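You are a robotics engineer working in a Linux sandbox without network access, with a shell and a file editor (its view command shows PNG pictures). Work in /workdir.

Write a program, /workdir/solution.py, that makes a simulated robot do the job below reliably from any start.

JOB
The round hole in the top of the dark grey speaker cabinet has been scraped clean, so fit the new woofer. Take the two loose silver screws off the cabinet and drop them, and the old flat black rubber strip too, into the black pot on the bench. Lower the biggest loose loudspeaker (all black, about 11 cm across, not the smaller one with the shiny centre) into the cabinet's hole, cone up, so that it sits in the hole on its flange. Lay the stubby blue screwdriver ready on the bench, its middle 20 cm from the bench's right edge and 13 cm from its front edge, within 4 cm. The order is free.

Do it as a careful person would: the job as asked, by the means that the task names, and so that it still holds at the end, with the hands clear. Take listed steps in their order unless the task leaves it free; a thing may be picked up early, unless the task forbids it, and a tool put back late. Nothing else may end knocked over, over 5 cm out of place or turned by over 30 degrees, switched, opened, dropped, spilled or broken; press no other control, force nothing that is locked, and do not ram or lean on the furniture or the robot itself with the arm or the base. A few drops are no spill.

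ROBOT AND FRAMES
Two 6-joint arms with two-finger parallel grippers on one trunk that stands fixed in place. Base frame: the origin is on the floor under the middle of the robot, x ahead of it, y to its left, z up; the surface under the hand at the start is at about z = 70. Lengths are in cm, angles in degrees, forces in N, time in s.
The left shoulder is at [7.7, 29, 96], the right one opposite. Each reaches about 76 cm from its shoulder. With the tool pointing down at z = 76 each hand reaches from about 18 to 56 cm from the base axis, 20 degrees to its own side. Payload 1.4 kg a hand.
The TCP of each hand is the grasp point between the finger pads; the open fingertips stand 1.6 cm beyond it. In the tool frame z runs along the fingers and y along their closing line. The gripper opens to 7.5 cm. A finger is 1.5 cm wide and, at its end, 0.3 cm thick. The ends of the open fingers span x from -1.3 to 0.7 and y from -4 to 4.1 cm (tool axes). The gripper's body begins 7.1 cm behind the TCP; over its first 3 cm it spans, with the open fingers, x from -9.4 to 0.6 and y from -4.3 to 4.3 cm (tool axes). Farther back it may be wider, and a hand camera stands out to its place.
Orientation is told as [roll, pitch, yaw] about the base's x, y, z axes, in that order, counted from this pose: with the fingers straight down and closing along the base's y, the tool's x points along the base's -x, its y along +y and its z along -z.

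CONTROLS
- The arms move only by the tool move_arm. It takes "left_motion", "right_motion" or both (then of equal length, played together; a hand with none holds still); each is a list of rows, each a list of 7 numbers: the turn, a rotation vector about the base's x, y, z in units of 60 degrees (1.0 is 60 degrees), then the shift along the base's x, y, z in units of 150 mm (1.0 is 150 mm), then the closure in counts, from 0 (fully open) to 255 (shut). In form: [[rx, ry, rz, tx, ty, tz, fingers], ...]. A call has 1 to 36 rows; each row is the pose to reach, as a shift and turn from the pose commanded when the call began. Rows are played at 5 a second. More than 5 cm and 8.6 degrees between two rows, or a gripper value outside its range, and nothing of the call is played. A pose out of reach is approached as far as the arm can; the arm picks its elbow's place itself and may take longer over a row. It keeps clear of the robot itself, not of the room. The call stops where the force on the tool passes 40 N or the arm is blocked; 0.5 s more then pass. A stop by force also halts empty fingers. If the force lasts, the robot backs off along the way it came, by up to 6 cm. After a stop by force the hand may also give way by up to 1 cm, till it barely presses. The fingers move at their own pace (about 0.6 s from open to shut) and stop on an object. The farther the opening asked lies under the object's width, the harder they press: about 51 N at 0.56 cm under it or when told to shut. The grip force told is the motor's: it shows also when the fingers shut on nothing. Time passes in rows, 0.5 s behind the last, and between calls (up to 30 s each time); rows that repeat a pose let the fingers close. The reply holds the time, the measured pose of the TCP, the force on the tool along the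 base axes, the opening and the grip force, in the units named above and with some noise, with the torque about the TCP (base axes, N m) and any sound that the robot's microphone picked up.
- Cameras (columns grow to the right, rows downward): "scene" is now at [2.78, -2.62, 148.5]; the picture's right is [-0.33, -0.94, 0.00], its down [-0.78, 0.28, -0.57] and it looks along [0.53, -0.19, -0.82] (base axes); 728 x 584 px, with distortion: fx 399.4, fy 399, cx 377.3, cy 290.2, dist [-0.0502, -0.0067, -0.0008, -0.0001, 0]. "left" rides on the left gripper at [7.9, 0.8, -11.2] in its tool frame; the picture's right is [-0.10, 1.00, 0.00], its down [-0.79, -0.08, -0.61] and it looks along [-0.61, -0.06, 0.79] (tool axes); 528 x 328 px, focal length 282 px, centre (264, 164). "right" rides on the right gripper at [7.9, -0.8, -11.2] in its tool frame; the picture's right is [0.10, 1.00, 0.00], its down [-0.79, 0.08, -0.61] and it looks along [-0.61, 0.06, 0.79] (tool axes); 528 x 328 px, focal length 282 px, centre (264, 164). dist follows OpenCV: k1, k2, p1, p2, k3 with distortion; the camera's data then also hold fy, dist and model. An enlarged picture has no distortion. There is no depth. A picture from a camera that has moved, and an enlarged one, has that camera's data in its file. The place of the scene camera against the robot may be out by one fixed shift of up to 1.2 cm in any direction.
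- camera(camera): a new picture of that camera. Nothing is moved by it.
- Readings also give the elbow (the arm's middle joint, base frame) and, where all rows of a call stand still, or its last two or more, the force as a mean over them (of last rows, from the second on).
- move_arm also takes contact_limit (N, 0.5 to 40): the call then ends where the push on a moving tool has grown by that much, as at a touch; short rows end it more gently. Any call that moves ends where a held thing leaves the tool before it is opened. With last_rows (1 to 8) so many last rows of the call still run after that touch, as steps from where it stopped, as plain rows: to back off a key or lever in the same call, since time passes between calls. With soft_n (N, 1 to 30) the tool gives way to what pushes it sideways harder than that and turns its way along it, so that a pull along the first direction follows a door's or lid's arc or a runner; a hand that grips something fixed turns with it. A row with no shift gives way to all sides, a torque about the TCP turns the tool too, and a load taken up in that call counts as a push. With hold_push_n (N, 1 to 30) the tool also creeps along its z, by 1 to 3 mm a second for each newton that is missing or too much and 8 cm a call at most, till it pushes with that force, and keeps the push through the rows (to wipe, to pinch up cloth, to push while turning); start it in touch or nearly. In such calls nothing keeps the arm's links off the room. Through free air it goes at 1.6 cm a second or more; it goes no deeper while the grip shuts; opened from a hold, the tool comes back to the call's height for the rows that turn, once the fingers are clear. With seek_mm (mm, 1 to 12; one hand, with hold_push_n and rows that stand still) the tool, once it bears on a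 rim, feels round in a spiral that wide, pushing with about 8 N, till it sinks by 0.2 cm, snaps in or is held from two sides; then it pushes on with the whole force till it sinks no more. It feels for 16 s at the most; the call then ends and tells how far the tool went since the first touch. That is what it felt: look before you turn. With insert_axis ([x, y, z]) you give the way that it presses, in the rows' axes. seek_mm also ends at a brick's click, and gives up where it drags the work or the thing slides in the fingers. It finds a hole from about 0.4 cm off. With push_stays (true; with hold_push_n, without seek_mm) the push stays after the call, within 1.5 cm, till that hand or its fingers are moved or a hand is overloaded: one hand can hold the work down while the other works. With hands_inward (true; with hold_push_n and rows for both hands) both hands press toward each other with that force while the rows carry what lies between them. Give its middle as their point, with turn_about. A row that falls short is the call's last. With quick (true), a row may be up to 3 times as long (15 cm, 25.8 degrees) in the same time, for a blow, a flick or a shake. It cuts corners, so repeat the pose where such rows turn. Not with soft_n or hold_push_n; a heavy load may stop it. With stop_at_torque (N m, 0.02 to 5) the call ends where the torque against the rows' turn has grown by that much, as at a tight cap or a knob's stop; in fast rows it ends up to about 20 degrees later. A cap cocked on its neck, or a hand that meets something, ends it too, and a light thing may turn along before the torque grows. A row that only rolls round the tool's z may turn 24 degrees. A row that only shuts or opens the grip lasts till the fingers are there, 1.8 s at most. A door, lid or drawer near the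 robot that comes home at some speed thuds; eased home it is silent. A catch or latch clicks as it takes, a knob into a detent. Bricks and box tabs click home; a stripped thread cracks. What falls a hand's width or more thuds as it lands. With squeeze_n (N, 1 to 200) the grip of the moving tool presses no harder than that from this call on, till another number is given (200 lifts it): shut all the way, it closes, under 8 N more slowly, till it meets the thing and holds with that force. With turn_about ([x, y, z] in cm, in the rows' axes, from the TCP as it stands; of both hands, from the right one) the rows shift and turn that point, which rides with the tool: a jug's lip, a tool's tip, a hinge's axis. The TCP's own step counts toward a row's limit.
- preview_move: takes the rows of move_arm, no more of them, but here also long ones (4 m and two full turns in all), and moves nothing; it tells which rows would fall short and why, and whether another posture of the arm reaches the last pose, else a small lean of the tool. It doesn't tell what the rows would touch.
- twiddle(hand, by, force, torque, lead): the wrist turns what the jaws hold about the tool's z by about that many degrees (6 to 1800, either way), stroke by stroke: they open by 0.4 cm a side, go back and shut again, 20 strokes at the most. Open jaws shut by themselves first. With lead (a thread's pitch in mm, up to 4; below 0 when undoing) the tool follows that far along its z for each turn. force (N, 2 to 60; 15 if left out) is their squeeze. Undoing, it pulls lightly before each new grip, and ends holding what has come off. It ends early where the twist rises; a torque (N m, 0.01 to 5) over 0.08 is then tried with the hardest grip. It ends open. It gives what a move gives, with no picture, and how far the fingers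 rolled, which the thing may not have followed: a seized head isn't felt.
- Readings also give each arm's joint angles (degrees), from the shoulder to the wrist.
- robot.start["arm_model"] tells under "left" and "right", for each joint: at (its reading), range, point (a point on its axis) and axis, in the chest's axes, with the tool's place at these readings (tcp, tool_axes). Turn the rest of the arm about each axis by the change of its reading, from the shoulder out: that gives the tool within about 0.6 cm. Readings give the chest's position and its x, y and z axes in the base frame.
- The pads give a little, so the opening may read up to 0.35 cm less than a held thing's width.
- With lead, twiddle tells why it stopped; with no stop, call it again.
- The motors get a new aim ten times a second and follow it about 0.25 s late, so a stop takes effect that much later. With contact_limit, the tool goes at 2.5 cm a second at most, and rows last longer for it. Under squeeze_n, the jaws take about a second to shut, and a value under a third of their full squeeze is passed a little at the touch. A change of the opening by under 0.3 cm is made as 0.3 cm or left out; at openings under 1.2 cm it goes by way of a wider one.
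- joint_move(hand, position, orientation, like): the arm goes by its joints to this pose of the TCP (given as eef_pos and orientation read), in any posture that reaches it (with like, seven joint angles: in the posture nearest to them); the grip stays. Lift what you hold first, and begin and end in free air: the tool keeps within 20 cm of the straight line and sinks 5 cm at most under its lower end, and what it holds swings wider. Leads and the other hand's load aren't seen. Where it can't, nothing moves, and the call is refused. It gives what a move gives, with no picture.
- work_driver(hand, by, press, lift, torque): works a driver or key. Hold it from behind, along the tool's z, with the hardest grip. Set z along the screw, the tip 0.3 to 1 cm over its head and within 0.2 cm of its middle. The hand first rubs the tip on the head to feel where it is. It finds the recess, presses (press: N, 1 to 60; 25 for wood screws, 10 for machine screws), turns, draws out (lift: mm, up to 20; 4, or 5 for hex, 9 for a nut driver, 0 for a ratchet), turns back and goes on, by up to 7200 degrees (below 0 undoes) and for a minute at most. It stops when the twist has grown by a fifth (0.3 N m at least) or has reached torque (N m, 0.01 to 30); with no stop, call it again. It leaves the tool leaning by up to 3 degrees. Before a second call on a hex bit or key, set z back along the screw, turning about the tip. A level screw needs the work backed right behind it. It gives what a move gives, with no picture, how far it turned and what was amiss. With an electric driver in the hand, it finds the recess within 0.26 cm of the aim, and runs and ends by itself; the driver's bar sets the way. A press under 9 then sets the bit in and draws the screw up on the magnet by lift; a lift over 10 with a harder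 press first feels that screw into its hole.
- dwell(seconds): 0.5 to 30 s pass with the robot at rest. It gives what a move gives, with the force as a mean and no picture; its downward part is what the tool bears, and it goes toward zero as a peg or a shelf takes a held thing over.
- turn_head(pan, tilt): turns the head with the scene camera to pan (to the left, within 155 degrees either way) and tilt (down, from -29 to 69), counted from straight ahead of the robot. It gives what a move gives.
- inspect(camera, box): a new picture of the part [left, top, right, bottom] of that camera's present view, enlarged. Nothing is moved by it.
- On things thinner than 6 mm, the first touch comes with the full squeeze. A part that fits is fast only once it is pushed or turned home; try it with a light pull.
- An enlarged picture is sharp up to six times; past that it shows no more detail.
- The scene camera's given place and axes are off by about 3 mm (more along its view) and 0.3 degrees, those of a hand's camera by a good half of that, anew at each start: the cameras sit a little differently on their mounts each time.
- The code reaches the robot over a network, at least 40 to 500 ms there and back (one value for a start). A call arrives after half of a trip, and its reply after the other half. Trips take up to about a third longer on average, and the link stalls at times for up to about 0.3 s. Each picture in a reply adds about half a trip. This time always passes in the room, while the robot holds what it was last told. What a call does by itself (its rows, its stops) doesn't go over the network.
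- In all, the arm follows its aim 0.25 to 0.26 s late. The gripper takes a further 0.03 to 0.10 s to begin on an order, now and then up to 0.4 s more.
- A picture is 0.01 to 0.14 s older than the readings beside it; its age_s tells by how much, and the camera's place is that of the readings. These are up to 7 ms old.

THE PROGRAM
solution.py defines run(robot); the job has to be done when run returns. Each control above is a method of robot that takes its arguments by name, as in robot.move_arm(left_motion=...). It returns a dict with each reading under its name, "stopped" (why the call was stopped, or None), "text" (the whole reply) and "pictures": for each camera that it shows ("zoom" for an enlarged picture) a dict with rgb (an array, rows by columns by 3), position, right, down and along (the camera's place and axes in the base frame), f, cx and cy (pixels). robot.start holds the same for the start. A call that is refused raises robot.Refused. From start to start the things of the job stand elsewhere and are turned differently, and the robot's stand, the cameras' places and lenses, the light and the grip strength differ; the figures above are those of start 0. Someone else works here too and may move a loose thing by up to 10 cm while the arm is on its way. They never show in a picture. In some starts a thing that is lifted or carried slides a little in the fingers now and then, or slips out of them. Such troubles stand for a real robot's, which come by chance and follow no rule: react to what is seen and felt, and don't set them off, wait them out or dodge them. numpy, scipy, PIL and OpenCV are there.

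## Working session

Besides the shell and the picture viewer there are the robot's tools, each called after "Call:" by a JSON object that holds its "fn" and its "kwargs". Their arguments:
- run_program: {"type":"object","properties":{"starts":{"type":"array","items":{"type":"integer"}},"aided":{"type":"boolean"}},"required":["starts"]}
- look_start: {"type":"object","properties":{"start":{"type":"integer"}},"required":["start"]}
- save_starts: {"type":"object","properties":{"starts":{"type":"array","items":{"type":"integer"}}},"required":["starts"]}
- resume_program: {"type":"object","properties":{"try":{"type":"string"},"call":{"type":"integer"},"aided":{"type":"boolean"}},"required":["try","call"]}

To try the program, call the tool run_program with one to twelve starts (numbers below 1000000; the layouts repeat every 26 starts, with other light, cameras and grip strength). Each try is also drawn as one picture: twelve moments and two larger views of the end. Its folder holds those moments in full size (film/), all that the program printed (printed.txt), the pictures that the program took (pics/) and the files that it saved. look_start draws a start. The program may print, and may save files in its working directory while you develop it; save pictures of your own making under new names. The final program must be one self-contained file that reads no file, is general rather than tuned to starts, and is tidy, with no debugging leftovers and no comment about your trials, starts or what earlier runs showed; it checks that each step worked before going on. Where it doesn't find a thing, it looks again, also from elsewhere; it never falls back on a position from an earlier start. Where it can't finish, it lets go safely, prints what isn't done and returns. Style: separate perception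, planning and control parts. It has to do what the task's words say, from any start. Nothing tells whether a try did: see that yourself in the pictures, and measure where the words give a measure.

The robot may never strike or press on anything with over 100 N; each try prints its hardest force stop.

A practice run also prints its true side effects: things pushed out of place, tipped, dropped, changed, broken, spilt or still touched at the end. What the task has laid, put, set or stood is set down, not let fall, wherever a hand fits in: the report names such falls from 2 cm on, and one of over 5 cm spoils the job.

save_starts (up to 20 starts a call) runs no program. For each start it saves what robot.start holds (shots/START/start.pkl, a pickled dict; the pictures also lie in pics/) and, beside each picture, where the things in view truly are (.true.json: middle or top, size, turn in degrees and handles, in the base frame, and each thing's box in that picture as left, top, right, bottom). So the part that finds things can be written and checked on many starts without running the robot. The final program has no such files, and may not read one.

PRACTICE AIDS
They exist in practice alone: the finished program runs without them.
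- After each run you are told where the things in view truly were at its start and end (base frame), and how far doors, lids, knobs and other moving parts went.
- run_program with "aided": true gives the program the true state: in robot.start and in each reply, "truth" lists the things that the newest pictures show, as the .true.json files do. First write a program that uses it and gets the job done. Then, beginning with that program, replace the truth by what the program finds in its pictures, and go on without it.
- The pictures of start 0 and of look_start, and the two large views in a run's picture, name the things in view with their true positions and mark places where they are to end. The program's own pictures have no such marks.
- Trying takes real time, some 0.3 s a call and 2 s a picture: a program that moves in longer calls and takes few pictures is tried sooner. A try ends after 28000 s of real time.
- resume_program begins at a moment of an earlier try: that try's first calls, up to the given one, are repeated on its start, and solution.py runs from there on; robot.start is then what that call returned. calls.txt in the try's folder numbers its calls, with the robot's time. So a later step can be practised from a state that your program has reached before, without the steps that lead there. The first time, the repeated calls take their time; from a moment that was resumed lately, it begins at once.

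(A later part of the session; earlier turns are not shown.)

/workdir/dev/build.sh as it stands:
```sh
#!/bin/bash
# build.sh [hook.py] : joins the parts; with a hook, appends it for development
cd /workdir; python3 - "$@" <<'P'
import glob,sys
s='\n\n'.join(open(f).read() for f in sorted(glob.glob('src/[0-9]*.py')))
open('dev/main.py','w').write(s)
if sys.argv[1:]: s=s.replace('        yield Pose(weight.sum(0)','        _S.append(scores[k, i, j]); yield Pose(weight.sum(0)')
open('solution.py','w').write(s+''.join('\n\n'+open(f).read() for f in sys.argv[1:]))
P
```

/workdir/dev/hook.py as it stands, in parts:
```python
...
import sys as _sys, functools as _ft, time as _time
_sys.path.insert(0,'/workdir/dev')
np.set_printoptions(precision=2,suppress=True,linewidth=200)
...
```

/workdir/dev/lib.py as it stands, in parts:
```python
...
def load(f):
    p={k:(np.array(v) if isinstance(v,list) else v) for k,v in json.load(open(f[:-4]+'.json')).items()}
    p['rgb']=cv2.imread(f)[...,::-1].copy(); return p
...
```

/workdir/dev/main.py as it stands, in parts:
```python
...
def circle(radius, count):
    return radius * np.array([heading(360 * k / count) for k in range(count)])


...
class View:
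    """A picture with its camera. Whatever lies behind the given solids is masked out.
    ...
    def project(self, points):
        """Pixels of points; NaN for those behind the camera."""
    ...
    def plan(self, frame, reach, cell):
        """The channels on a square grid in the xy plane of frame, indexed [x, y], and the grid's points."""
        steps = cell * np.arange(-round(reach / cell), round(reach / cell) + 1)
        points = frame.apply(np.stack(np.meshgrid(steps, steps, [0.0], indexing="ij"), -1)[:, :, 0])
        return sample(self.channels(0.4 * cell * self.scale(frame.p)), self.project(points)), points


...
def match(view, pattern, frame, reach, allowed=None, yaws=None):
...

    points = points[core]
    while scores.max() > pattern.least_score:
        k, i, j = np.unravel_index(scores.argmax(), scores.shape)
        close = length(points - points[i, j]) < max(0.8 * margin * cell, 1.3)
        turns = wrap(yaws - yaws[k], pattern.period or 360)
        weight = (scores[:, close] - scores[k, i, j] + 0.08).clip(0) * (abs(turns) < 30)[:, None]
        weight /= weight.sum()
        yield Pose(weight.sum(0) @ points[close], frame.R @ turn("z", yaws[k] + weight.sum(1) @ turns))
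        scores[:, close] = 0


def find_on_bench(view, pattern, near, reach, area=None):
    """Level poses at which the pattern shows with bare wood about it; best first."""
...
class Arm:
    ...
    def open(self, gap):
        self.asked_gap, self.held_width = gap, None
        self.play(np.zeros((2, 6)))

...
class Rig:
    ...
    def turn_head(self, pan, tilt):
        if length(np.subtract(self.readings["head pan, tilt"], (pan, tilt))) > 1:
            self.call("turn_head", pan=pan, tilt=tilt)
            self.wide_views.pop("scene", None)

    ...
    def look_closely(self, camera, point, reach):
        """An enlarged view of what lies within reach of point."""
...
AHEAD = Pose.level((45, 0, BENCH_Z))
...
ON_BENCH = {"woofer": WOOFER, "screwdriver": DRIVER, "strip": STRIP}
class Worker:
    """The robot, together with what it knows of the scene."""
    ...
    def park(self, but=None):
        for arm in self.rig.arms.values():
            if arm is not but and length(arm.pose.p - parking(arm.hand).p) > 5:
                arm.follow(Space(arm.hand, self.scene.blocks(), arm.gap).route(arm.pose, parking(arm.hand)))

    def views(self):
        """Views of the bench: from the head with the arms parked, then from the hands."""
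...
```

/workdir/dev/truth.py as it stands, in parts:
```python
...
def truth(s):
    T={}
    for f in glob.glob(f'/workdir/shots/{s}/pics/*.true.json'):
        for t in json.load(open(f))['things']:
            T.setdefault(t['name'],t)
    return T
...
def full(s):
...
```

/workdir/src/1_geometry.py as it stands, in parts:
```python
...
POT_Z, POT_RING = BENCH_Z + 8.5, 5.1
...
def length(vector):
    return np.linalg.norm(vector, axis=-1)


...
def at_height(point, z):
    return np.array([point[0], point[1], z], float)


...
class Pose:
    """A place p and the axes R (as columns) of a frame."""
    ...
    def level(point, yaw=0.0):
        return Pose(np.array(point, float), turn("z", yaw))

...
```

View /workdir/runs/019_start53/film.png

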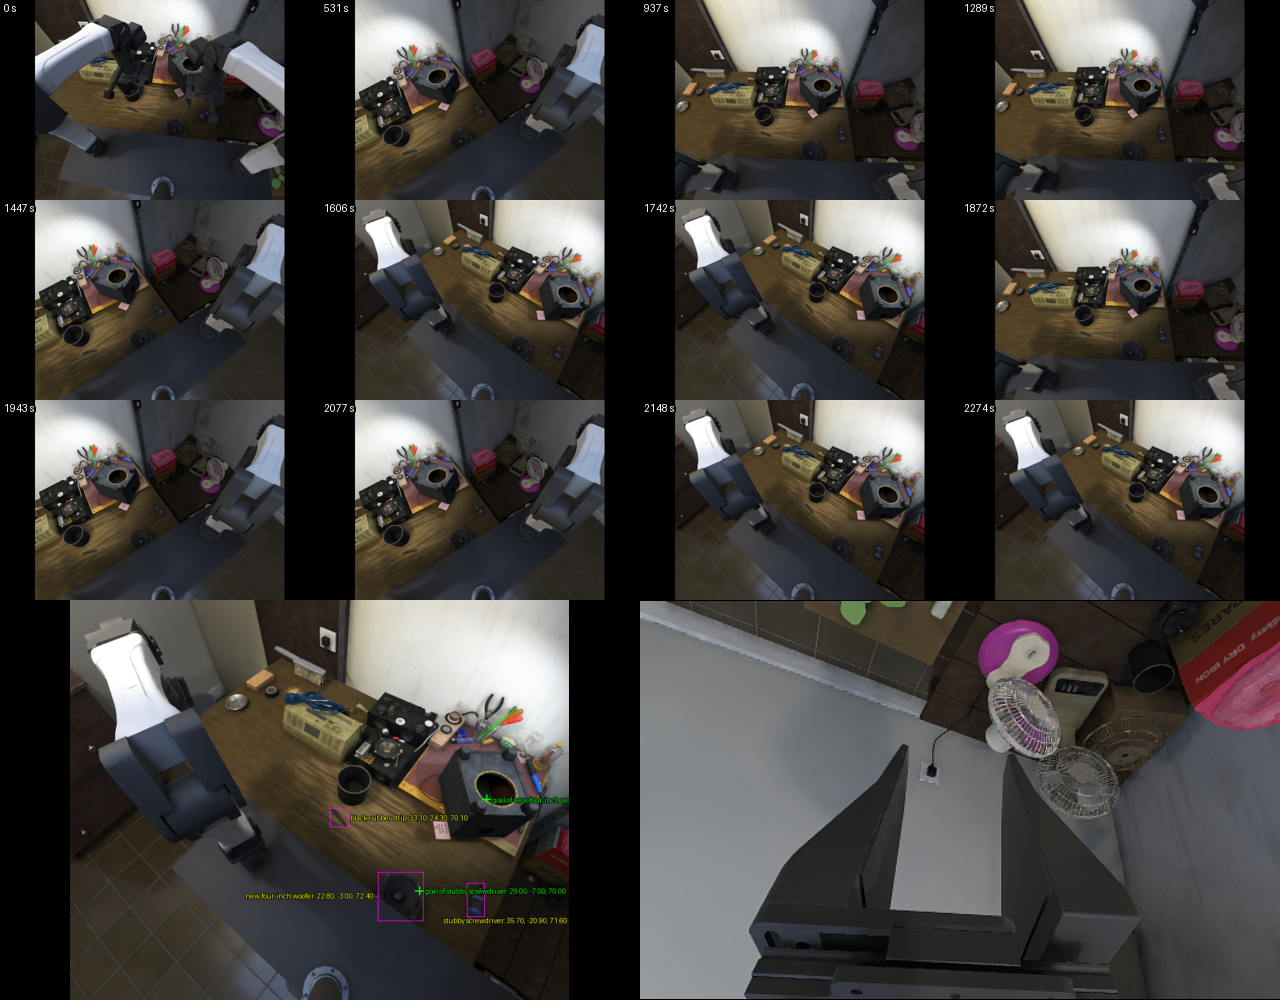

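```bash
cd /workdir; rm -rf runs/019_start53/pics/{2,3,4,5,6,7,8,9}[0-9][0-9]_* runs/019_start53/pics/[0-9][0-9][0-9][0-9]_*; mkdir -p data; cat > dev/r_data.py <<'E'
def run(robot):
    import os,pickle,truth
    s=int(os.getcwd().split('start')[-1].split('/')[0]); F=truth.full(s); w=Worker(robot); D=[]
    def keep(tag,v,p=None):
        d=dict(vars(v)); d['rgb']=d['rgb'].astype(np.uint8); D.append((tag,p,d))
    w.scene.bench.yaw=F['yaw']; w.scene.poses['cabinet']=Pose.level(F['hole'],36+F['yaw'])
    w.scene.poses['pot']=Pose.level(at_height(F['pot'][0],POT_Z)); w.scene.poses['woofer']=Pose.level(at_height(F['woofer'][0],74.8))
    for i,v in enumerate(w.views()):
        keep(f'wide{i}',v)
        if i in (1,2): continue
        pts=[F[k][0]+(0,0,2.4*(k=='woofer')) for k in ('woofer','strip','driver')]
        pts=[p for p in pts if (abs(v.project(p)/v.size-.5)<.5).all()]
        for P in ON_BENCH.values():
            for r in islice(find_on_bench(v,P,AHEAD.p,50,w.scene.in_front),2):
                if all(length(r.p-p)>4 for p in pts): pts.append(r.p)
        for p in pts: keep(f'zoom{i}',w.rig.look_closely(v.camera,p,10),p)
        if i==0:
            keep('cab',w.rig.look_closely('scene',F['hole'],13))
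            for x,y in product((30,46),(-15,8,31)): p=F['f']([x,y,70]); keep('tile',w.rig.look_closely('scene',p,11),p)
    w.park(); w.rig.turn_head(150,-25)
    pickle.dump(D,open('views.pkl','wb'))
E
bash dev/build.sh dev/hook.py dev/r_data.py; df -h /workdir | tail -1
```

```text
/dev/vda        252G  1.8G   80G   3% /
```

Call:
{"fn": "run_program", "kwargs": {"starts": [52,53,54,55,58,59,66,68,75,77,80,84], "aided": true}}

```text
start 52: the program ran to its end; ended at 90 s after 38 calls; force stops 0; side effects: none; picture: runs/020_start52/film.png
truly, at the start (base frame, cm): black rubber strip middle [35.0, 5.2, 70.1], turned -161.0 degrees; new four-inch woofer middle [30.4, -7.2, 72.4], turned 78.0 degrees; round woofer hole top [63.8, -8.7, 82.3], turned -54.0 degrees; stubby screwdriver middle [41.0, -18.2, 71.6], turned -98.0 degrees; repair bench top top [56.5, 34.8, 70.0], turned -90.0 degrees; low black pot middle [50.0, 16.3, 74.3], turned 85.0 degrees; pink repair ticket middle [54.0, -3.8, 70.1], its own corners [[55.1, -0.2, 70.0], [50.3, -3.8, 70.0], [52.9, -7.4, 70.0], [57.7, -3.9, 70.0]], 100% lying open; right bench drawer middle [37.5, 18.0, 59.7], slid to 0.0 (shut 0.0, open 28.0); subwoofer cabinet middle [65.7, -7.3, 80.8], turned -54.0 degrees
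truly, at the end (base frame, cm): black rubber strip middle [35.0, 5.2, 70.1], turned -161.0 degrees; new four-inch woofer middle [30.4, -7.2, 72.4], turned 78.0 degrees; stubby screwdriver middle [41.0, -18.2, 71.6], turned -98.0 degrees
truly, parts that move: right bench drawer slides from 0 (shut) to 280 (open) mm: 0 at the start, 0 to 0 on the way, 0 at the end; radio tuning knob turns from 0 (shut) to 270 (open) degrees: 0 at the start, 0 to 0 on the way, 0 at the end; radio tone knob turns from 0 (shut) to 270 (open) degrees: 0 at the start, 0 to 0 on the way, 0 at the end

start 53: the program ran to its end; ended at 80 s after 38 calls; force stops 0; side effects: none; picture: runs/020_start53/film.png
truly, at the start (base frame, cm): black rubber strip middle [33.1, 24.3, 70.1], turned -108.0 degrees; black pot top [42.9, 26.1, 70.4], turned -29.0 degrees; new four-inch woofer middle [22.8, -3.0, 72.4], turned 20.0 degrees; round woofer hole top [58.8, -8.7, 82.3], turned -54.0 degrees; stubby screwdriver middle [35.6, -20.9, 71.6], turned -45.0 degrees; repair bench top top [51.5, 34.8, 70.0], turned -90.0 degrees; low black pot middle [42.9, 26.1, 74.3], turned -29.0 degrees; terminal tag middle [56.4, 21.8, 75.1], turned -40.0 degrees; amplifier board middle [55.6, 29.7, 76.6], turned -90.0 degrees; pink repair ticket middle [49.0, -3.8, 70.1], its own corners [[50.1, -0.2, 70.0], [45.3, -3.7, 70.0], [47.9, -7.4, 70.0], [52.7, -3.9, 70.0]], 100% lying open; three-inch woofer middle [59.9, 24.4, 76.7], turned -78.0 degrees; radio volume knob middle [54.1, 41.0, 80.6], turned to 0.0 degrees (shut 0.0, open 270.0); subwoofer cabinet middle [60.7, -7.3, 80.8], turned -54.0 degrees; radio tuning knob middle [54.1, 43.3, 80.6], turned to 0.0 degrees (shut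 0.0, open 270.0); radio tone knob middle [54.1, 45.6, 80.6], turned to 0.0 degrees (shut 0.0, open 270.0); square speaker box middle [60.5, 25.3, 72.6], turned -90.0 degrees
truly, at the end (base frame, cm): black rubber strip middle [33.1, 24.3, 70.1], turned -108.0 degrees; new four-inch woofer middle [22.8, -3.0, 72.4], turned 20.0 degrees; stubby screwdriver middle [35.6, -20.9, 71.6], turned -45.0 degrees
truly, parts that move: radio volume knob turns from 0 (shut) to 270 (open) degrees: 0 at the start, 0 to 0 on the way, 0 at the end; radio tuning knob turns from 0 (shut) to 270 (open) degrees: 0 at the start, 0 to 0 on the way, 0 at the end; radio tone knob turns from 0 (shut) to 270 (open) degrees: 0 at the start, 0 to 0 on the way, 0 at the end; radio mode slider slides from 0 (shut) to 12 (open) mm: 0 at the start, 0 to 0 on the way, 0 at the end

start 54: the program ran to its end; ended at 81 s after 45 calls; force stops 0; side effects: none; picture: runs/020_start54/film.png
truly, at the start (base frame, cm): black rubber strip middle [31.9, -1.7, 70.1], turned 88.0 degrees; black pot top [52.3, -16.0, 70.4], turned 13.0 degrees; old screw middle [45.5, -41.0, 87.6], turned -135.0 degrees; new four-inch woofer middle [27.7, -22.8, 72.4], turned 159.0 degrees; round woofer hole top [42.5, -47.7, 82.3], turned -99.0 degrees; stubby screwdriver middle [19.1, -38.5, 71.6], turned -93.0 degrees; repair bench top top [68.1, -11.8, 70.0], turned -135.0 degrees; subwoofer cabinet middle [44.8, -48.1, 80.8], turned -99.0 degrees; pink repair ticket middle [39.0, -37.3, 70.1], its own corners [[42.4, -35.6, 70.0], [36.4, -34.6, 70.0], [35.7, -39.1, 70.0], [41.6, -40.0, 70.0]], 100% lying open; red speaker wire middle [54.0, -39.2, 72.3]; black speaker wire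 middle [54.3, -38.9, 72.4]; black flat screwdriver middle [39.4, -64.3, 72.9], turned -128.0 degrees; low black pot middle [52.3, -16.0, 74.3], turned 13.0 degrees; terminal tag middle [62.3, -24.5, 75.1], turned -85.0 degrees
truly, at the end (base frame, cm): subwoofer cabinet middle [44.8, -48.1, 80.8], turned -99.0 degrees; black flat screwdriver middle [39.4, -64.3, 72.9], turned -128.0 degrees; pink repair ticket middle [39.0, -37.3, 70.1], its own corners [[42.4, -35.6, 70.0], [36.4, -34.6, 70.0], [35.7, -39.1, 70.0], [41.6, -40.0, 70.0]], 100% lying open
truly, parts that move: right bench drawer slides from 0 (shut) to 280 (open) mm: 0 at the start, 0 to 0 on the way, 0 at the end

start 55: the program ran to its end; ended at 87 s after 36 calls; force stops 0; side effects: none; picture: runs/020_start55/film.png
truly, at the start (base frame, cm): black rubber strip middle [35.5, 23.3, 70.1], turned -100.0 degrees; new four-inch woofer middle [28.2, -9.6, 72.4], turned -65.0 degrees; round woofer hole top [63.8, -3.7, 82.3], turned -54.0 degrees; stubby screwdriver middle [40.9, -13.9, 71.6], turned 98.0 degrees; repair bench top top [56.5, 39.8, 70.0], turned -90.0 degrees; low black pot middle [47.4, 21.1, 74.3], turned 16.0 degrees; pink repair ticket middle [54.0, 1.2, 70.1], its own corners [[55.1, 4.8, 70.0], [50.3, 1.2, 70.0], [52.9, -2.4, 70.0], [57.7, 1.1, 70.0]], 100% lying open; subwoofer cabinet middle [65.7, -2.3, 80.8], turned -54.0 degrees; terminal tag middle [61.4, 26.8, 75.1], turned -40.0 degrees; amplifier board middle [60.6, 34.7, 76.6], turned -90.0 degrees
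truly, at the end (base frame, cm): black rubber strip middle [35.5, 23.3, 70.1], turned -100.0 degrees; new four-inch woofer middle [28.2, -9.6, 72.4], turned -65.0 degrees
truly, parts that move: radio volume knob turns from 0 (shut) to 270 (open) degrees: 0 at the start, 0 to 0 on the way, 0 at the end; radio tuning knob turns from 0 (shut) to 270 (open) degrees: 0 at the start, 0 to 0 on the way, 0 at the end; radio tone knob turns from 0 (shut) to 270 (open) degrees: 0 at the start, 0 to 0 on the way, 0 at the end

start 58: the program ran to its end; ended at 81 s after 38 calls; force stops 0; side effects: none; picture: runs/020_start58/film.png
truly, at the start (base frame, cm): black rubber strip middle [28.2, 12.8, 70.1], turned -51.0 degrees; black pot top [47.7, 26.8, 70.4], turned 158.0 degrees; new four-inch woofer middle [38.5, 9.6, 72.4], turned 93.0 degrees; round woofer hole top [68.8, 1.3, 82.3], turned -54.0 degrees; stubby screwdriver middle [48.9, -8.8, 71.6], turned -50.0 degrees; repair bench top top [61.5, 44.8, 70.0], turned -90.0 degrees; low black pot middle [47.7, 26.8, 74.3], turned 158.0 degrees; iron socket switch middle [27.2, 0.0, 61.1], turned to -12.0 degrees (shut -12.0, open 12.0); terminal tag middle [66.4, 31.8, 75.1], turned -40.0 degrees; right bench drawer middle [42.5, 28.0, 59.7], slid to 0.0 (shut 0.0, open 28.0); amplifier board middle [65.6, 39.7, 76.6], turned -90.0 degrees; pink repair ticket middle [59.0, 6.2, 70.1], its own corners [[60.1, 9.8, 70.0], [55.3, 6.2, 70.0], [57.9, 2.6, 70.0], [62.8, 6.1, 70.0]], 100% lying open; three-inch woofer middle [69.9, 34.4, 76.7], turned -78.0 degrees
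truly, at the end (base frame, cm): black rubber strip middle [28.2, 12.8, 70.1], turned -51.0 degrees; new four-inch woofer middle [38.5, 9.6, 72.4], turned 93.0 degrees
truly, parts that move: iron socket switch turns from -12 (shut) to 12 (open) degrees: -12 at the start, -12 to -12 on the way, -12 at the end; right bench drawer slides from 0 (shut) to 280 (open) mm: 0 at the start, 0 to 0 on the way, 0 at the end; radio volume knob turns from 0 (shut) to 270 (open) degrees: 0 at the start, 0 to 0 on the way, 0 at the end; radio tuning knob turns from 0 (shut) to 270 (open) degrees: 0 at the start, 0 to 0 on the way, 0 at the end; radio tone knob turns from 0 (shut) to 270 (open) degrees: 0 at the start, 0 to 0 on the way, 0 at the end; radio mode slider slides from 0 (shut) to 12 (open) mm: 0 at the start, 0 to 0 on the way, 0 at the end

start 59: the program ran to its end; ended at 84 s after 40 calls; force stops 0; side effects: none; picture: runs/020_start59/film.png
truly, at the start (base frame, cm): black rubber strip middle [22.7, 11.7, 70.1], turned -10.0 degrees; black pot top [37.7, 17.5, 70.4], turned 36.0 degrees; new four-inch woofer middle [28.0, -6.1, 72.4], turned -91.0 degrees; round woofer hole top [58.8, -8.7, 82.3], turned -54.0 degrees; stubby screwdriver middle [38.5, -18.1, 71.6], turned -27.0 degrees; repair bench top top [51.5, 34.8, 70.0], turned -90.0 degrees; low black pot middle [37.7, 17.5, 74.3], turned 36.0 degrees; pink repair ticket middle [49.0, -3.8, 70.1], its own corners [[50.1, -0.2, 70.0], [45.3, -3.8, 70.0], [47.9, -7.4, 70.0], [52.7, -3.9, 70.0]], 100% lying open; subwoofer cabinet middle [60.7, -7.3, 80.8], turned -54.0 degrees; terminal tag middle [56.4, 21.8, 75.1], turned -40.0 degrees; amplifier board middle [55.6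, 29.7, 76.6], turned -90.0 degrees; three-inch woofer middle [59.9, 24.4, 76.7], turned -78.0 degrees; black speaker wire middle [60.9, 5.8, 72.4]; short cream wire middle [60.9, 20.1, 75.1], turned -90.0 degrees
truly, at the end (base frame, cm): black rubber strip middle [22.7, 11.7, 70.1], turned -10.0 degrees; black pot top [37.7, 17.5, 70.4], turned 36.0 degrees; stubby screwdriver middle [38.5, -18.1, 71.6], turned -27.0 degrees
truly, parts that move: radio volume knob turns from 0 (shut) to 270 (open) degrees: 0 at the start, 0 to 0 on the way, 0 at the end; radio tuning knob turns from 0 (shut) to 270 (open) degrees: 0 at the start, 0 to 0 on the way, 0 at the end; radio tone knob turns from 0 (shut) to 270 (open) degrees: 0 at the start, 0 to 0 on the way, 0 at the end

start 66: the program ran to its end; ended at 96 s after 37 calls; force stops 0; side effects: none; picture: runs/020_start66/film.png
truly, at the start (base frame, cm): black rubber strip middle [35.2, 8.6, 70.1], turned 80.0 degrees; new four-inch woofer middle [26.8, -14.6, 72.4], turned -9.0 degrees; round woofer hole top [63.8, -8.7, 82.3], turned -54.0 degrees; stubby screwdriver middle [43.2, -20.1, 71.6], turned -72.0 degrees; repair bench top top [56.5, 34.8, 70.0], turned -90.0 degrees; low black pot middle [46.7, 23.4, 74.3], turned 87.0 degrees; pink repair ticket middle [54.0, -3.8, 70.1], its own corners [[55.1, -0.2, 70.0], [50.3, -3.8, 70.0], [52.9, -7.4, 70.0], [57.7, -3.9, 70.0]], 100% lying open; subwoofer cabinet middle [65.7, -7.3, 80.8], turned -54.0 degrees; right bench drawer middle [37.5, 18.0, 59.7], slid to 0.0 (shut 0.0, open 28.0)
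truly, at the end (base frame, cm): black rubber strip middle [35.2, 8.6, 70.1], turned 80.0 degrees; stubby screwdriver middle [43.2, -20.1, 71.6], turned -72.0 degrees
truly, parts that move: right bench drawer slides from 0 (shut) to 280 (open) mm: 0 at the start, 0 to 0 on the way, 0 at the end; radio volume knob turns from 0 (shut) to 270 (open) degrees: 0 at the start, 0 to 0 on the way, 0 at the end; radio tuning knob turns from 0 (shut) to 270 (open) degrees: 0 at the start, 0 to 0 on the way, 0 at the end; radio tone knob turns from 0 (shut) to 270 (open) degrees: 0 at the start, 0 to 0 on the way, 0 at the end; radio mode slider slides from 0 (shut) to 12 (open) mm: 0 at the start, 0 to 0 on the way, 0 at the end; left bench drawer slides from 0 (shut) to 280 (open) mm: 0 at the start, 0 to 0 on the way, 0 at the end

start 68: the program ran to its end; ended at 90 s after 37 calls; force stops 0; side effects: none; picture: runs/020_start68/film.png
truly, at the start (base frame, cm): black rubber strip middle [31.3, 19.2, 70.1], turned -64.0 degrees; black pot top [44.4, 13.8, 70.4], turned -77.0 degrees; new four-inch woofer middle [35.0, -7.1, 72.4], turned -165.0 degrees; round woofer hole top [58.8, -8.7, 82.3], turned -54.0 degrees; stubby screwdriver middle [36.3, -18.2, 71.6], turned -178.0 degrees; repair bench top top [51.5, 34.8, 70.0], turned -90.0 degrees; low black pot middle [44.4, 13.8, 74.3], turned -77.0 degrees; subwoofer cabinet middle [60.7, -7.3, 80.8], turned -54.0 degrees; pink repair ticket middle [49.0, -3.8, 70.1], its own corners [[50.1, -0.2, 70.0], [45.3, -3.8, 70.0], [47.9, -7.4, 70.0], [52.7, -3.9, 70.0]], 100% lying open; terminal tag middle [56.4, 21.8, 75.1], turned -40.0 degrees; amplifier board middle [55.6, 29.7, 76.6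], turned -90.0 degrees; three-inch woofer middle [59.9, 24.4, 76.7], turned -78.0 degrees; short cream wire middle [60.9, 20.1, 75.1], turned -90.0 degrees; radio volume knob middle [54.1, 41.0, 80.6], turned to 0.0 degrees (shut 0.0, open 270.0); black speaker wire middle [60.9, 5.8, 72.4]; red speaker wire middle [60.9, 5.4, 72.3]
truly, at the end (base frame, cm): black rubber strip middle [31.3, 19.2, 70.1], turned -64.0 degrees; new four-inch woofer middle [35.0, -7.1, 72.4], turned -165.0 degrees; stubby screwdriver middle [36.3, -18.2, 71.6], turned -178.0 degrees
truly, parts that move: radio volume knob turns from 0 (shut) to 270 (open) degrees: 0 at the start, 0 to 0 on the way, 0 at the end; radio tuning knob turns from 0 (shut) to 270 (open) degrees: 0 at the start, 0 to 0 on the way, 0 at the end; radio tone knob turns from 0 (shut) to 270 (open) degrees: 0 at the start, 0 to 0 on the way, 0 at the end

start 75: the program ran to its end; ended at 84 s after 35 calls; force stops 0; side effects: none; picture: runs/020_start75/film.png
truly, at the start (base frame, cm): black rubber strip middle [27.0, 7.0, 70.1], turned 60.0 degrees; new four-inch woofer middle [41.3, -2.9, 72.4], turned 145.0 degrees; round woofer hole top [63.8, -8.7, 82.3], turned -54.0 degrees; stubby screwdriver middle [42.7, -18.4, 71.6], turned 133.0 degrees; repair bench top top [56.5, 34.8, 70.0], turned -90.0 degrees; low black pot middle [48.9, 14.0, 74.3], turned -116.0 degrees; terminal tag middle [61.4, 21.8, 75.1], turned -40.0 degrees; pink repair ticket middle [54.0, -3.8, 70.1], its own corners [[55.1, -0.2, 70.0], [50.3, -3.8, 70.0], [52.9, -7.4, 70.0], [57.7, -3.9, 70.0]], 100% lying open; amplifier board middle [60.6, 29.7, 76.6], turned -90.0 degrees; subwoofer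 cabinet middle [65.7, -7.3, 80.8], turned -54.0 degrees; three-inch woofer middle [64.9, 24.4, 76.7], turned -78.0 degrees; radio volume knob middle [59.1, 41.0, 80.6], turned to 0.0 degrees (shut 0.0, open 270.0)
truly, at the end (base frame, cm): black rubber strip middle [27.0, 7.0, 70.1], turned 60.0 degrees; new four-inch woofer middle [41.3, -2.9, 72.4], turned 145.0 degrees; stubby screwdriver middle [42.7, -18.4, 71.6], turned 133.0 degrees
truly, parts that move: radio volume knob turns from 0 (shut) to 270 (open) degrees: 0 at the start, 0 to 0 on the way, 0 at the end; radio tuning knob turns from 0 (shut) to 270 (open) degrees: 0 at the start, 0 to 0 on the way, 0 at the end; radio tone knob turns from 0 (shut) to 270 (open) degrees: 0 at the start, 0 to 0 on the way, 0 at the end; radio mode slider slides from 0 (shut) to 12 (open) mm: 0 at the start, 0 to 0 on the way, 0 at the end

start 77: the program ran to its end; ended at 94 s after 36 calls; force stops 0; side effects: none; picture: runs/020_start77/film.png
truly, at the start (base frame, cm): black rubber strip middle [28.6, 25.4, 70.1], turned -72.0 degrees; black pot top [43.3, 19.1, 70.4], turned 43.0 degrees; new four-inch woofer middle [41.7, 2.7, 72.4], turned 71.0 degrees; stubby screwdriver middle [43.5, -15.1, 71.6], turned -73.0 degrees; repair bench top top [56.5, 39.8, 70.0], turned -90.0 degrees; low black pot middle [43.3, 19.1, 74.3], turned 43.0 degrees; pink repair ticket middle [54.0, 1.2, 70.1], its own corners [[55.1, 4.8, 70.0], [50.3, 1.2, 70.0], [52.9, -2.4, 70.0], [57.7, 1.1, 70.0]], 100% lying open; right bench drawer middle [37.5, 23.0, 59.7], slid to 0.0 (shut 0.0, open 28.0); subwoofer cabinet middle [65.7, -2.3, 80.8], turned -54.0 degrees
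truly, at the end (base frame, cm): black rubber strip middle [28.6, 25.4, 70.1], turned -72.0 degrees; new four-inch woofer middle [41.7, 2.7, 72.4], turned 71.0 degrees
truly, parts that move: right bench drawer slides from 0 (shut) to 280 (open) mm: 0 at the start, 0 to 0 on the way, 0 at the end; radio volume knob turns from 0 (shut) to 270 (open) degrees: 0 at the start, 0 to 0 on the way, 0 at the end; radio tuning knob turns from 0 (shut) to 270 (open) degrees: 0 at the start, 0 to 0 on the way, 0 at the end; radio tone knob turns from 0 (shut) to 270 (open) degrees: 0 at the start, 0 to 0 on the way, 0 at the end; left bench drawer slides from 0 (shut) to 280 (open) mm: 0 at the start, 0 to 0 on the way, 0 at the end

start 80: the program ran to its end; ended at 83 s after 43 calls; force stops 0; side effects: none; picture: runs/020_start80/film.png
truly, at the start (base frame, cm): black rubber strip middle [31.9, -1.7, 70.1], turned 88.0 degrees; black pot top [52.3, -16.1, 70.4], turned 13.0 degrees; old screw middle [50.1, -42.8, 87.6], turned -135.0 degrees; old screw middle [45.5, -41.0, 87.6], turned -135.0 degrees; new four-inch woofer middle [27.7, -22.8, 72.4], turned 159.0 degrees; round woofer hole top [42.5, -47.7, 82.3], turned -99.0 degrees; stubby screwdriver middle [19.1, -38.5, 71.6], turned -93.0 degrees; repair bench top top [68.1, -11.8, 70.0], turned -135.0 degrees; subwoofer cabinet middle [44.8, -48.1, 80.8], turned -99.0 degrees; pink repair ticket middle [39.0, -37.3, 70.1], its own corners [[42.3, -35.6, 70.0], [36.4, -34.6, 70.0], [35.7, -39.1, 70.0], [41.6, -40.0, 70.0]], 100% lying open; black flat screwdriver middle [39.4, -64.3, 72.9], turned -128.0 degrees; red speaker wire middle [54.0, -39.2, 72.3]; black speaker wire middle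 [54.2, -38.9, 72.4]; low black pot middle [52.3, -16.1, 74.3], turned 13.0 degrees; short cream wire middle [64.3, -28.9, 75.1], turned -135.0 degrees; terminal tag middle [62.3, -24.5, 75.1], turned -85.0 degrees
truly, at the end (base frame, cm): subwoofer cabinet middle [44.8, -48.1, 80.8], turned -99.0 degrees; black flat screwdriver middle [39.4, -64.3, 72.9], turned -128.0 degrees; pink repair ticket middle [39.0, -37.3, 70.1], its own corners [[42.3, -35.6, 70.0], [36.4, -34.6, 70.0], [35.7, -39.1, 70.0], [41.6, -40.0, 70.0]], 100% lying open
truly, parts that move: right bench drawer slides from 0 (shut) to 280 (open) mm: 0 at the start, 0 to 0 on the way, 0 at the end

start 84: the program ran to its end; ended at 84 s after 38 calls; force stops 0; side effects: none; picture: runs/020_start84/film.png
truly, at the start (base frame, cm): black rubber strip middle [28.2, 12.8, 70.1], turned -51.0 degrees; new four-inch woofer middle [38.5, 9.6, 72.4], turned 93.0 degrees; round woofer hole top [68.8, 1.3, 82.3], turned -54.0 degrees; stubby screwdriver middle [48.9, -8.8, 71.6], turned -50.0 degrees; repair bench top top [61.5, 44.8, 70.0], turned -90.0 degrees; low black pot middle [47.7, 26.8, 74.3], turned 158.0 degrees; iron socket switch middle [27.2, 0.0, 61.1], turned to -12.0 degrees (shut -12.0, open 12.0); pink repair ticket middle [59.0, 6.2, 70.1], its own corners [[60.1, 9.8, 70.0], [55.3, 6.3, 70.0], [57.9, 2.6, 70.0], [62.7, 6.1, 70.0]], 100% lying open; right bench drawer middle [42.5, 28.0, 59.7], slid to 0.0 (shut 0.0, open 28.0)
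truly, at the end (base frame, cm): black rubber strip middle [28.2, 12.8, 70.1], turned -51.0 degrees; new four-inch woofer middle [38.5, 9.6, 72.4], turned 93.0 degrees
truly, parts that move: iron socket switch turns from -12 (shut) to 12 (open) degrees: -12 at the start, -12 to -12 on the way, -12 at the end; right bench drawer slides from 0 (shut) to 280 (open) mm: 0 at the start, 0 to 0 on the way, 0 at the end; radio volume knob turns from 0 (shut) to 270 (open) degrees: 0 at the start, 0 to 0 on the way, 0 at the end; radio tuning knob turns from 0 (shut) to 270 (open) degrees: 0 at the start, 0 to 0 on the way, 0 at the end; radio tone knob turns from 0 (shut) to 270 (open) degrees: 0 at the start, 0 to 0 on the way, 0 at the end; radio mode slider slides from 0 (shut) to 12 (open) mm: 0 at the start, 0 to 0 on the way, 0 at the end
```

```bash
cd /workdir; cat > dev/ds.py <<'E'
import sys,glob,pickle; sys.path.insert(0,'/workdir/dev')
import os; os.environ['OMP_NUM_THREADS']='1'
_S=[]
exec(open('/workdir/dev/main.py').read().replace('        yield Pose(weight.sum(0)','        _S.append(scores[k, i, j]); yield Pose(weight.sum(0)'))
from truth import full
np.set_printoptions(precision=2,suppress=True,linewidth=200)
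STARTS=sorted(int(f.split('start')[1].split('/')[0]) for f in glob.glob('/workdir/runs/020_*/views.pkl'))
def views(s):
    for tag,p,d in pickle.load(open(f'/workdir/runs/020_start{s}/views.pkl','rb')):
        v=View.__new__(View); vars(v).update(d); v.rgb=v.rgb.astype(np.float32); yield tag,p,v
def sheet(ims,cols,w,out='/tmp/m.png',g=.7):
    L=[]
    for t,i in ims:
        i=cv2.resize(i.astype(np.float32),(w,int(w*ims[0][1].shape[0]/ims[0][1].shape[1])),interpolation=cv2.INTER_AREA)
        i=(255*(i.clip(0,255)/255)**g).astype(np.uint8)[...,::-1].copy(); cv2.putText(i,str(t),(3,13),0,.45,(0,255,255),1); L.append(i)
    while len(L)%cols: L.append(L[0]*0)
    cv2.imwrite(out,np.vstack([np.hstack(L[k:k+cols]) for k in range(0,len(L),cols)]))
E
cat > /tmp/a.py <<'E'
import sys; sys.path.insert(0,'/workdir/dev')
from ds import *
I=[]
for s,tags in ((53,'345'),(54,'345'),(52,'3'),(59,'3'),(68,'3'),(66,'3'),(58,'3'),(80,'4')):
    F=full(s)
    for t,p,v in views(s):
        if t[:4]=='wide' and t[4] in tags:
            im=v.rgb.copy(); im[cv2.morphologyEx(v.hidden,cv2.MORPH_GRADIENT,np.ones((2,2)))>0]=(255,0,0)
            for q in [F['f']([21,y,70]) for y in np.arange(-27.2,60,4)]+[F['f']([x,-27.2,70]) for x in range(21,70,4)]:
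                u=v.project(q)
                if np.isfinite(u).all(): cv2.circle(im,tuple(u.astype(int)),2,(0,255,0),-1)
            I.append((f'{s} {t}',im))
sheet(I,3,500)
E
python3 /tmp/a.py
```

```text
(no output)
```

View /tmp/m.png

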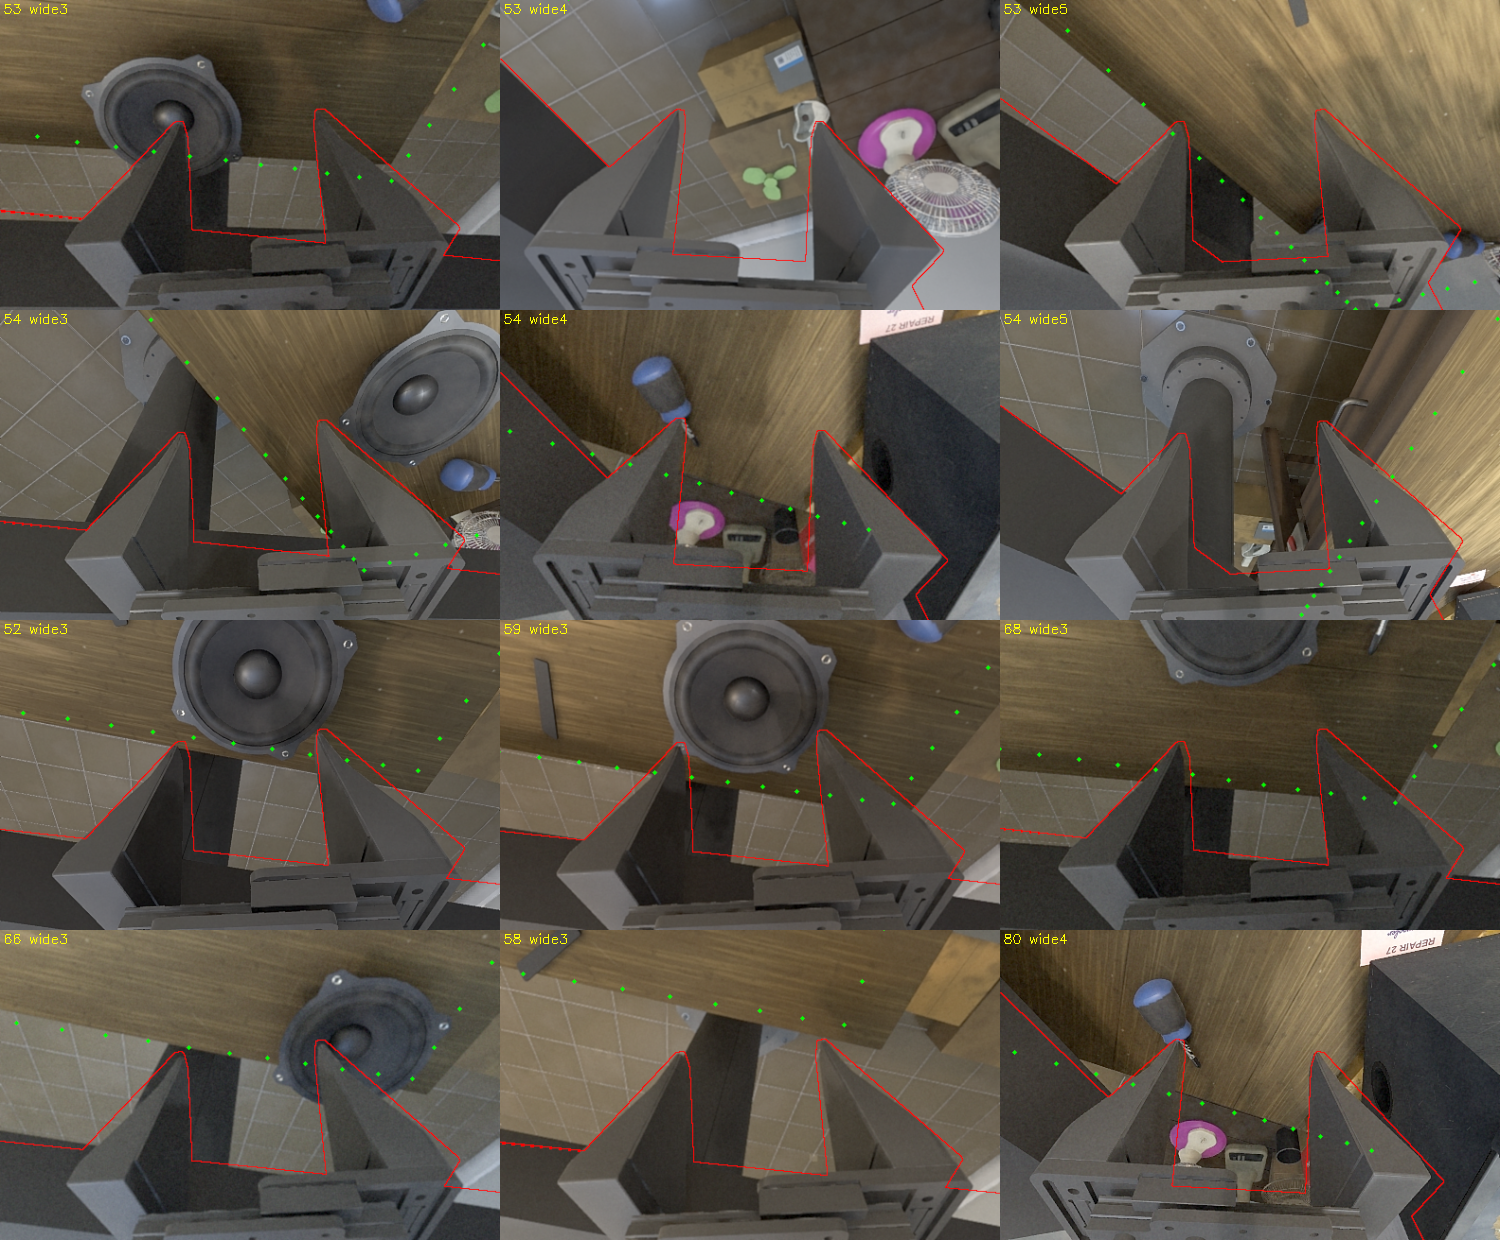

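```bash
cd /workdir; cat > /tmp/a.py <<'E'
import sys; sys.path.insert(0,'/workdir/dev')
from ds import *
I=[]
for s,tag in ((53,'0'),(58,'0'),(66,'0'),(54,'0'),(68,'3'),(66,'3'),(80,'4'),(53,'5')):
    F=full(s)
    for t,p,v in views(s):
        if t=='wide'+tag:
            P,pts=v.plan(Pose.level(F['f']([30,0,70]),F['yaw']),42,.25); P=P[::-1,::-1]; m=np.nanmedian(P[100:180,100:240],axis=(0,1))
            for n,c in (('L',(P-m)[...,0]*90),('cool',(P-m)[...,1]*250),('green',(P-m)[...,2]*700)): I.append((f'{s} {t} {n}',np.dstack([np.nan_to_num(100+c)]*3)))
sheet(I,6,250,g=1)
E
python3 /tmp/a.py
```

```text
(no output)
```

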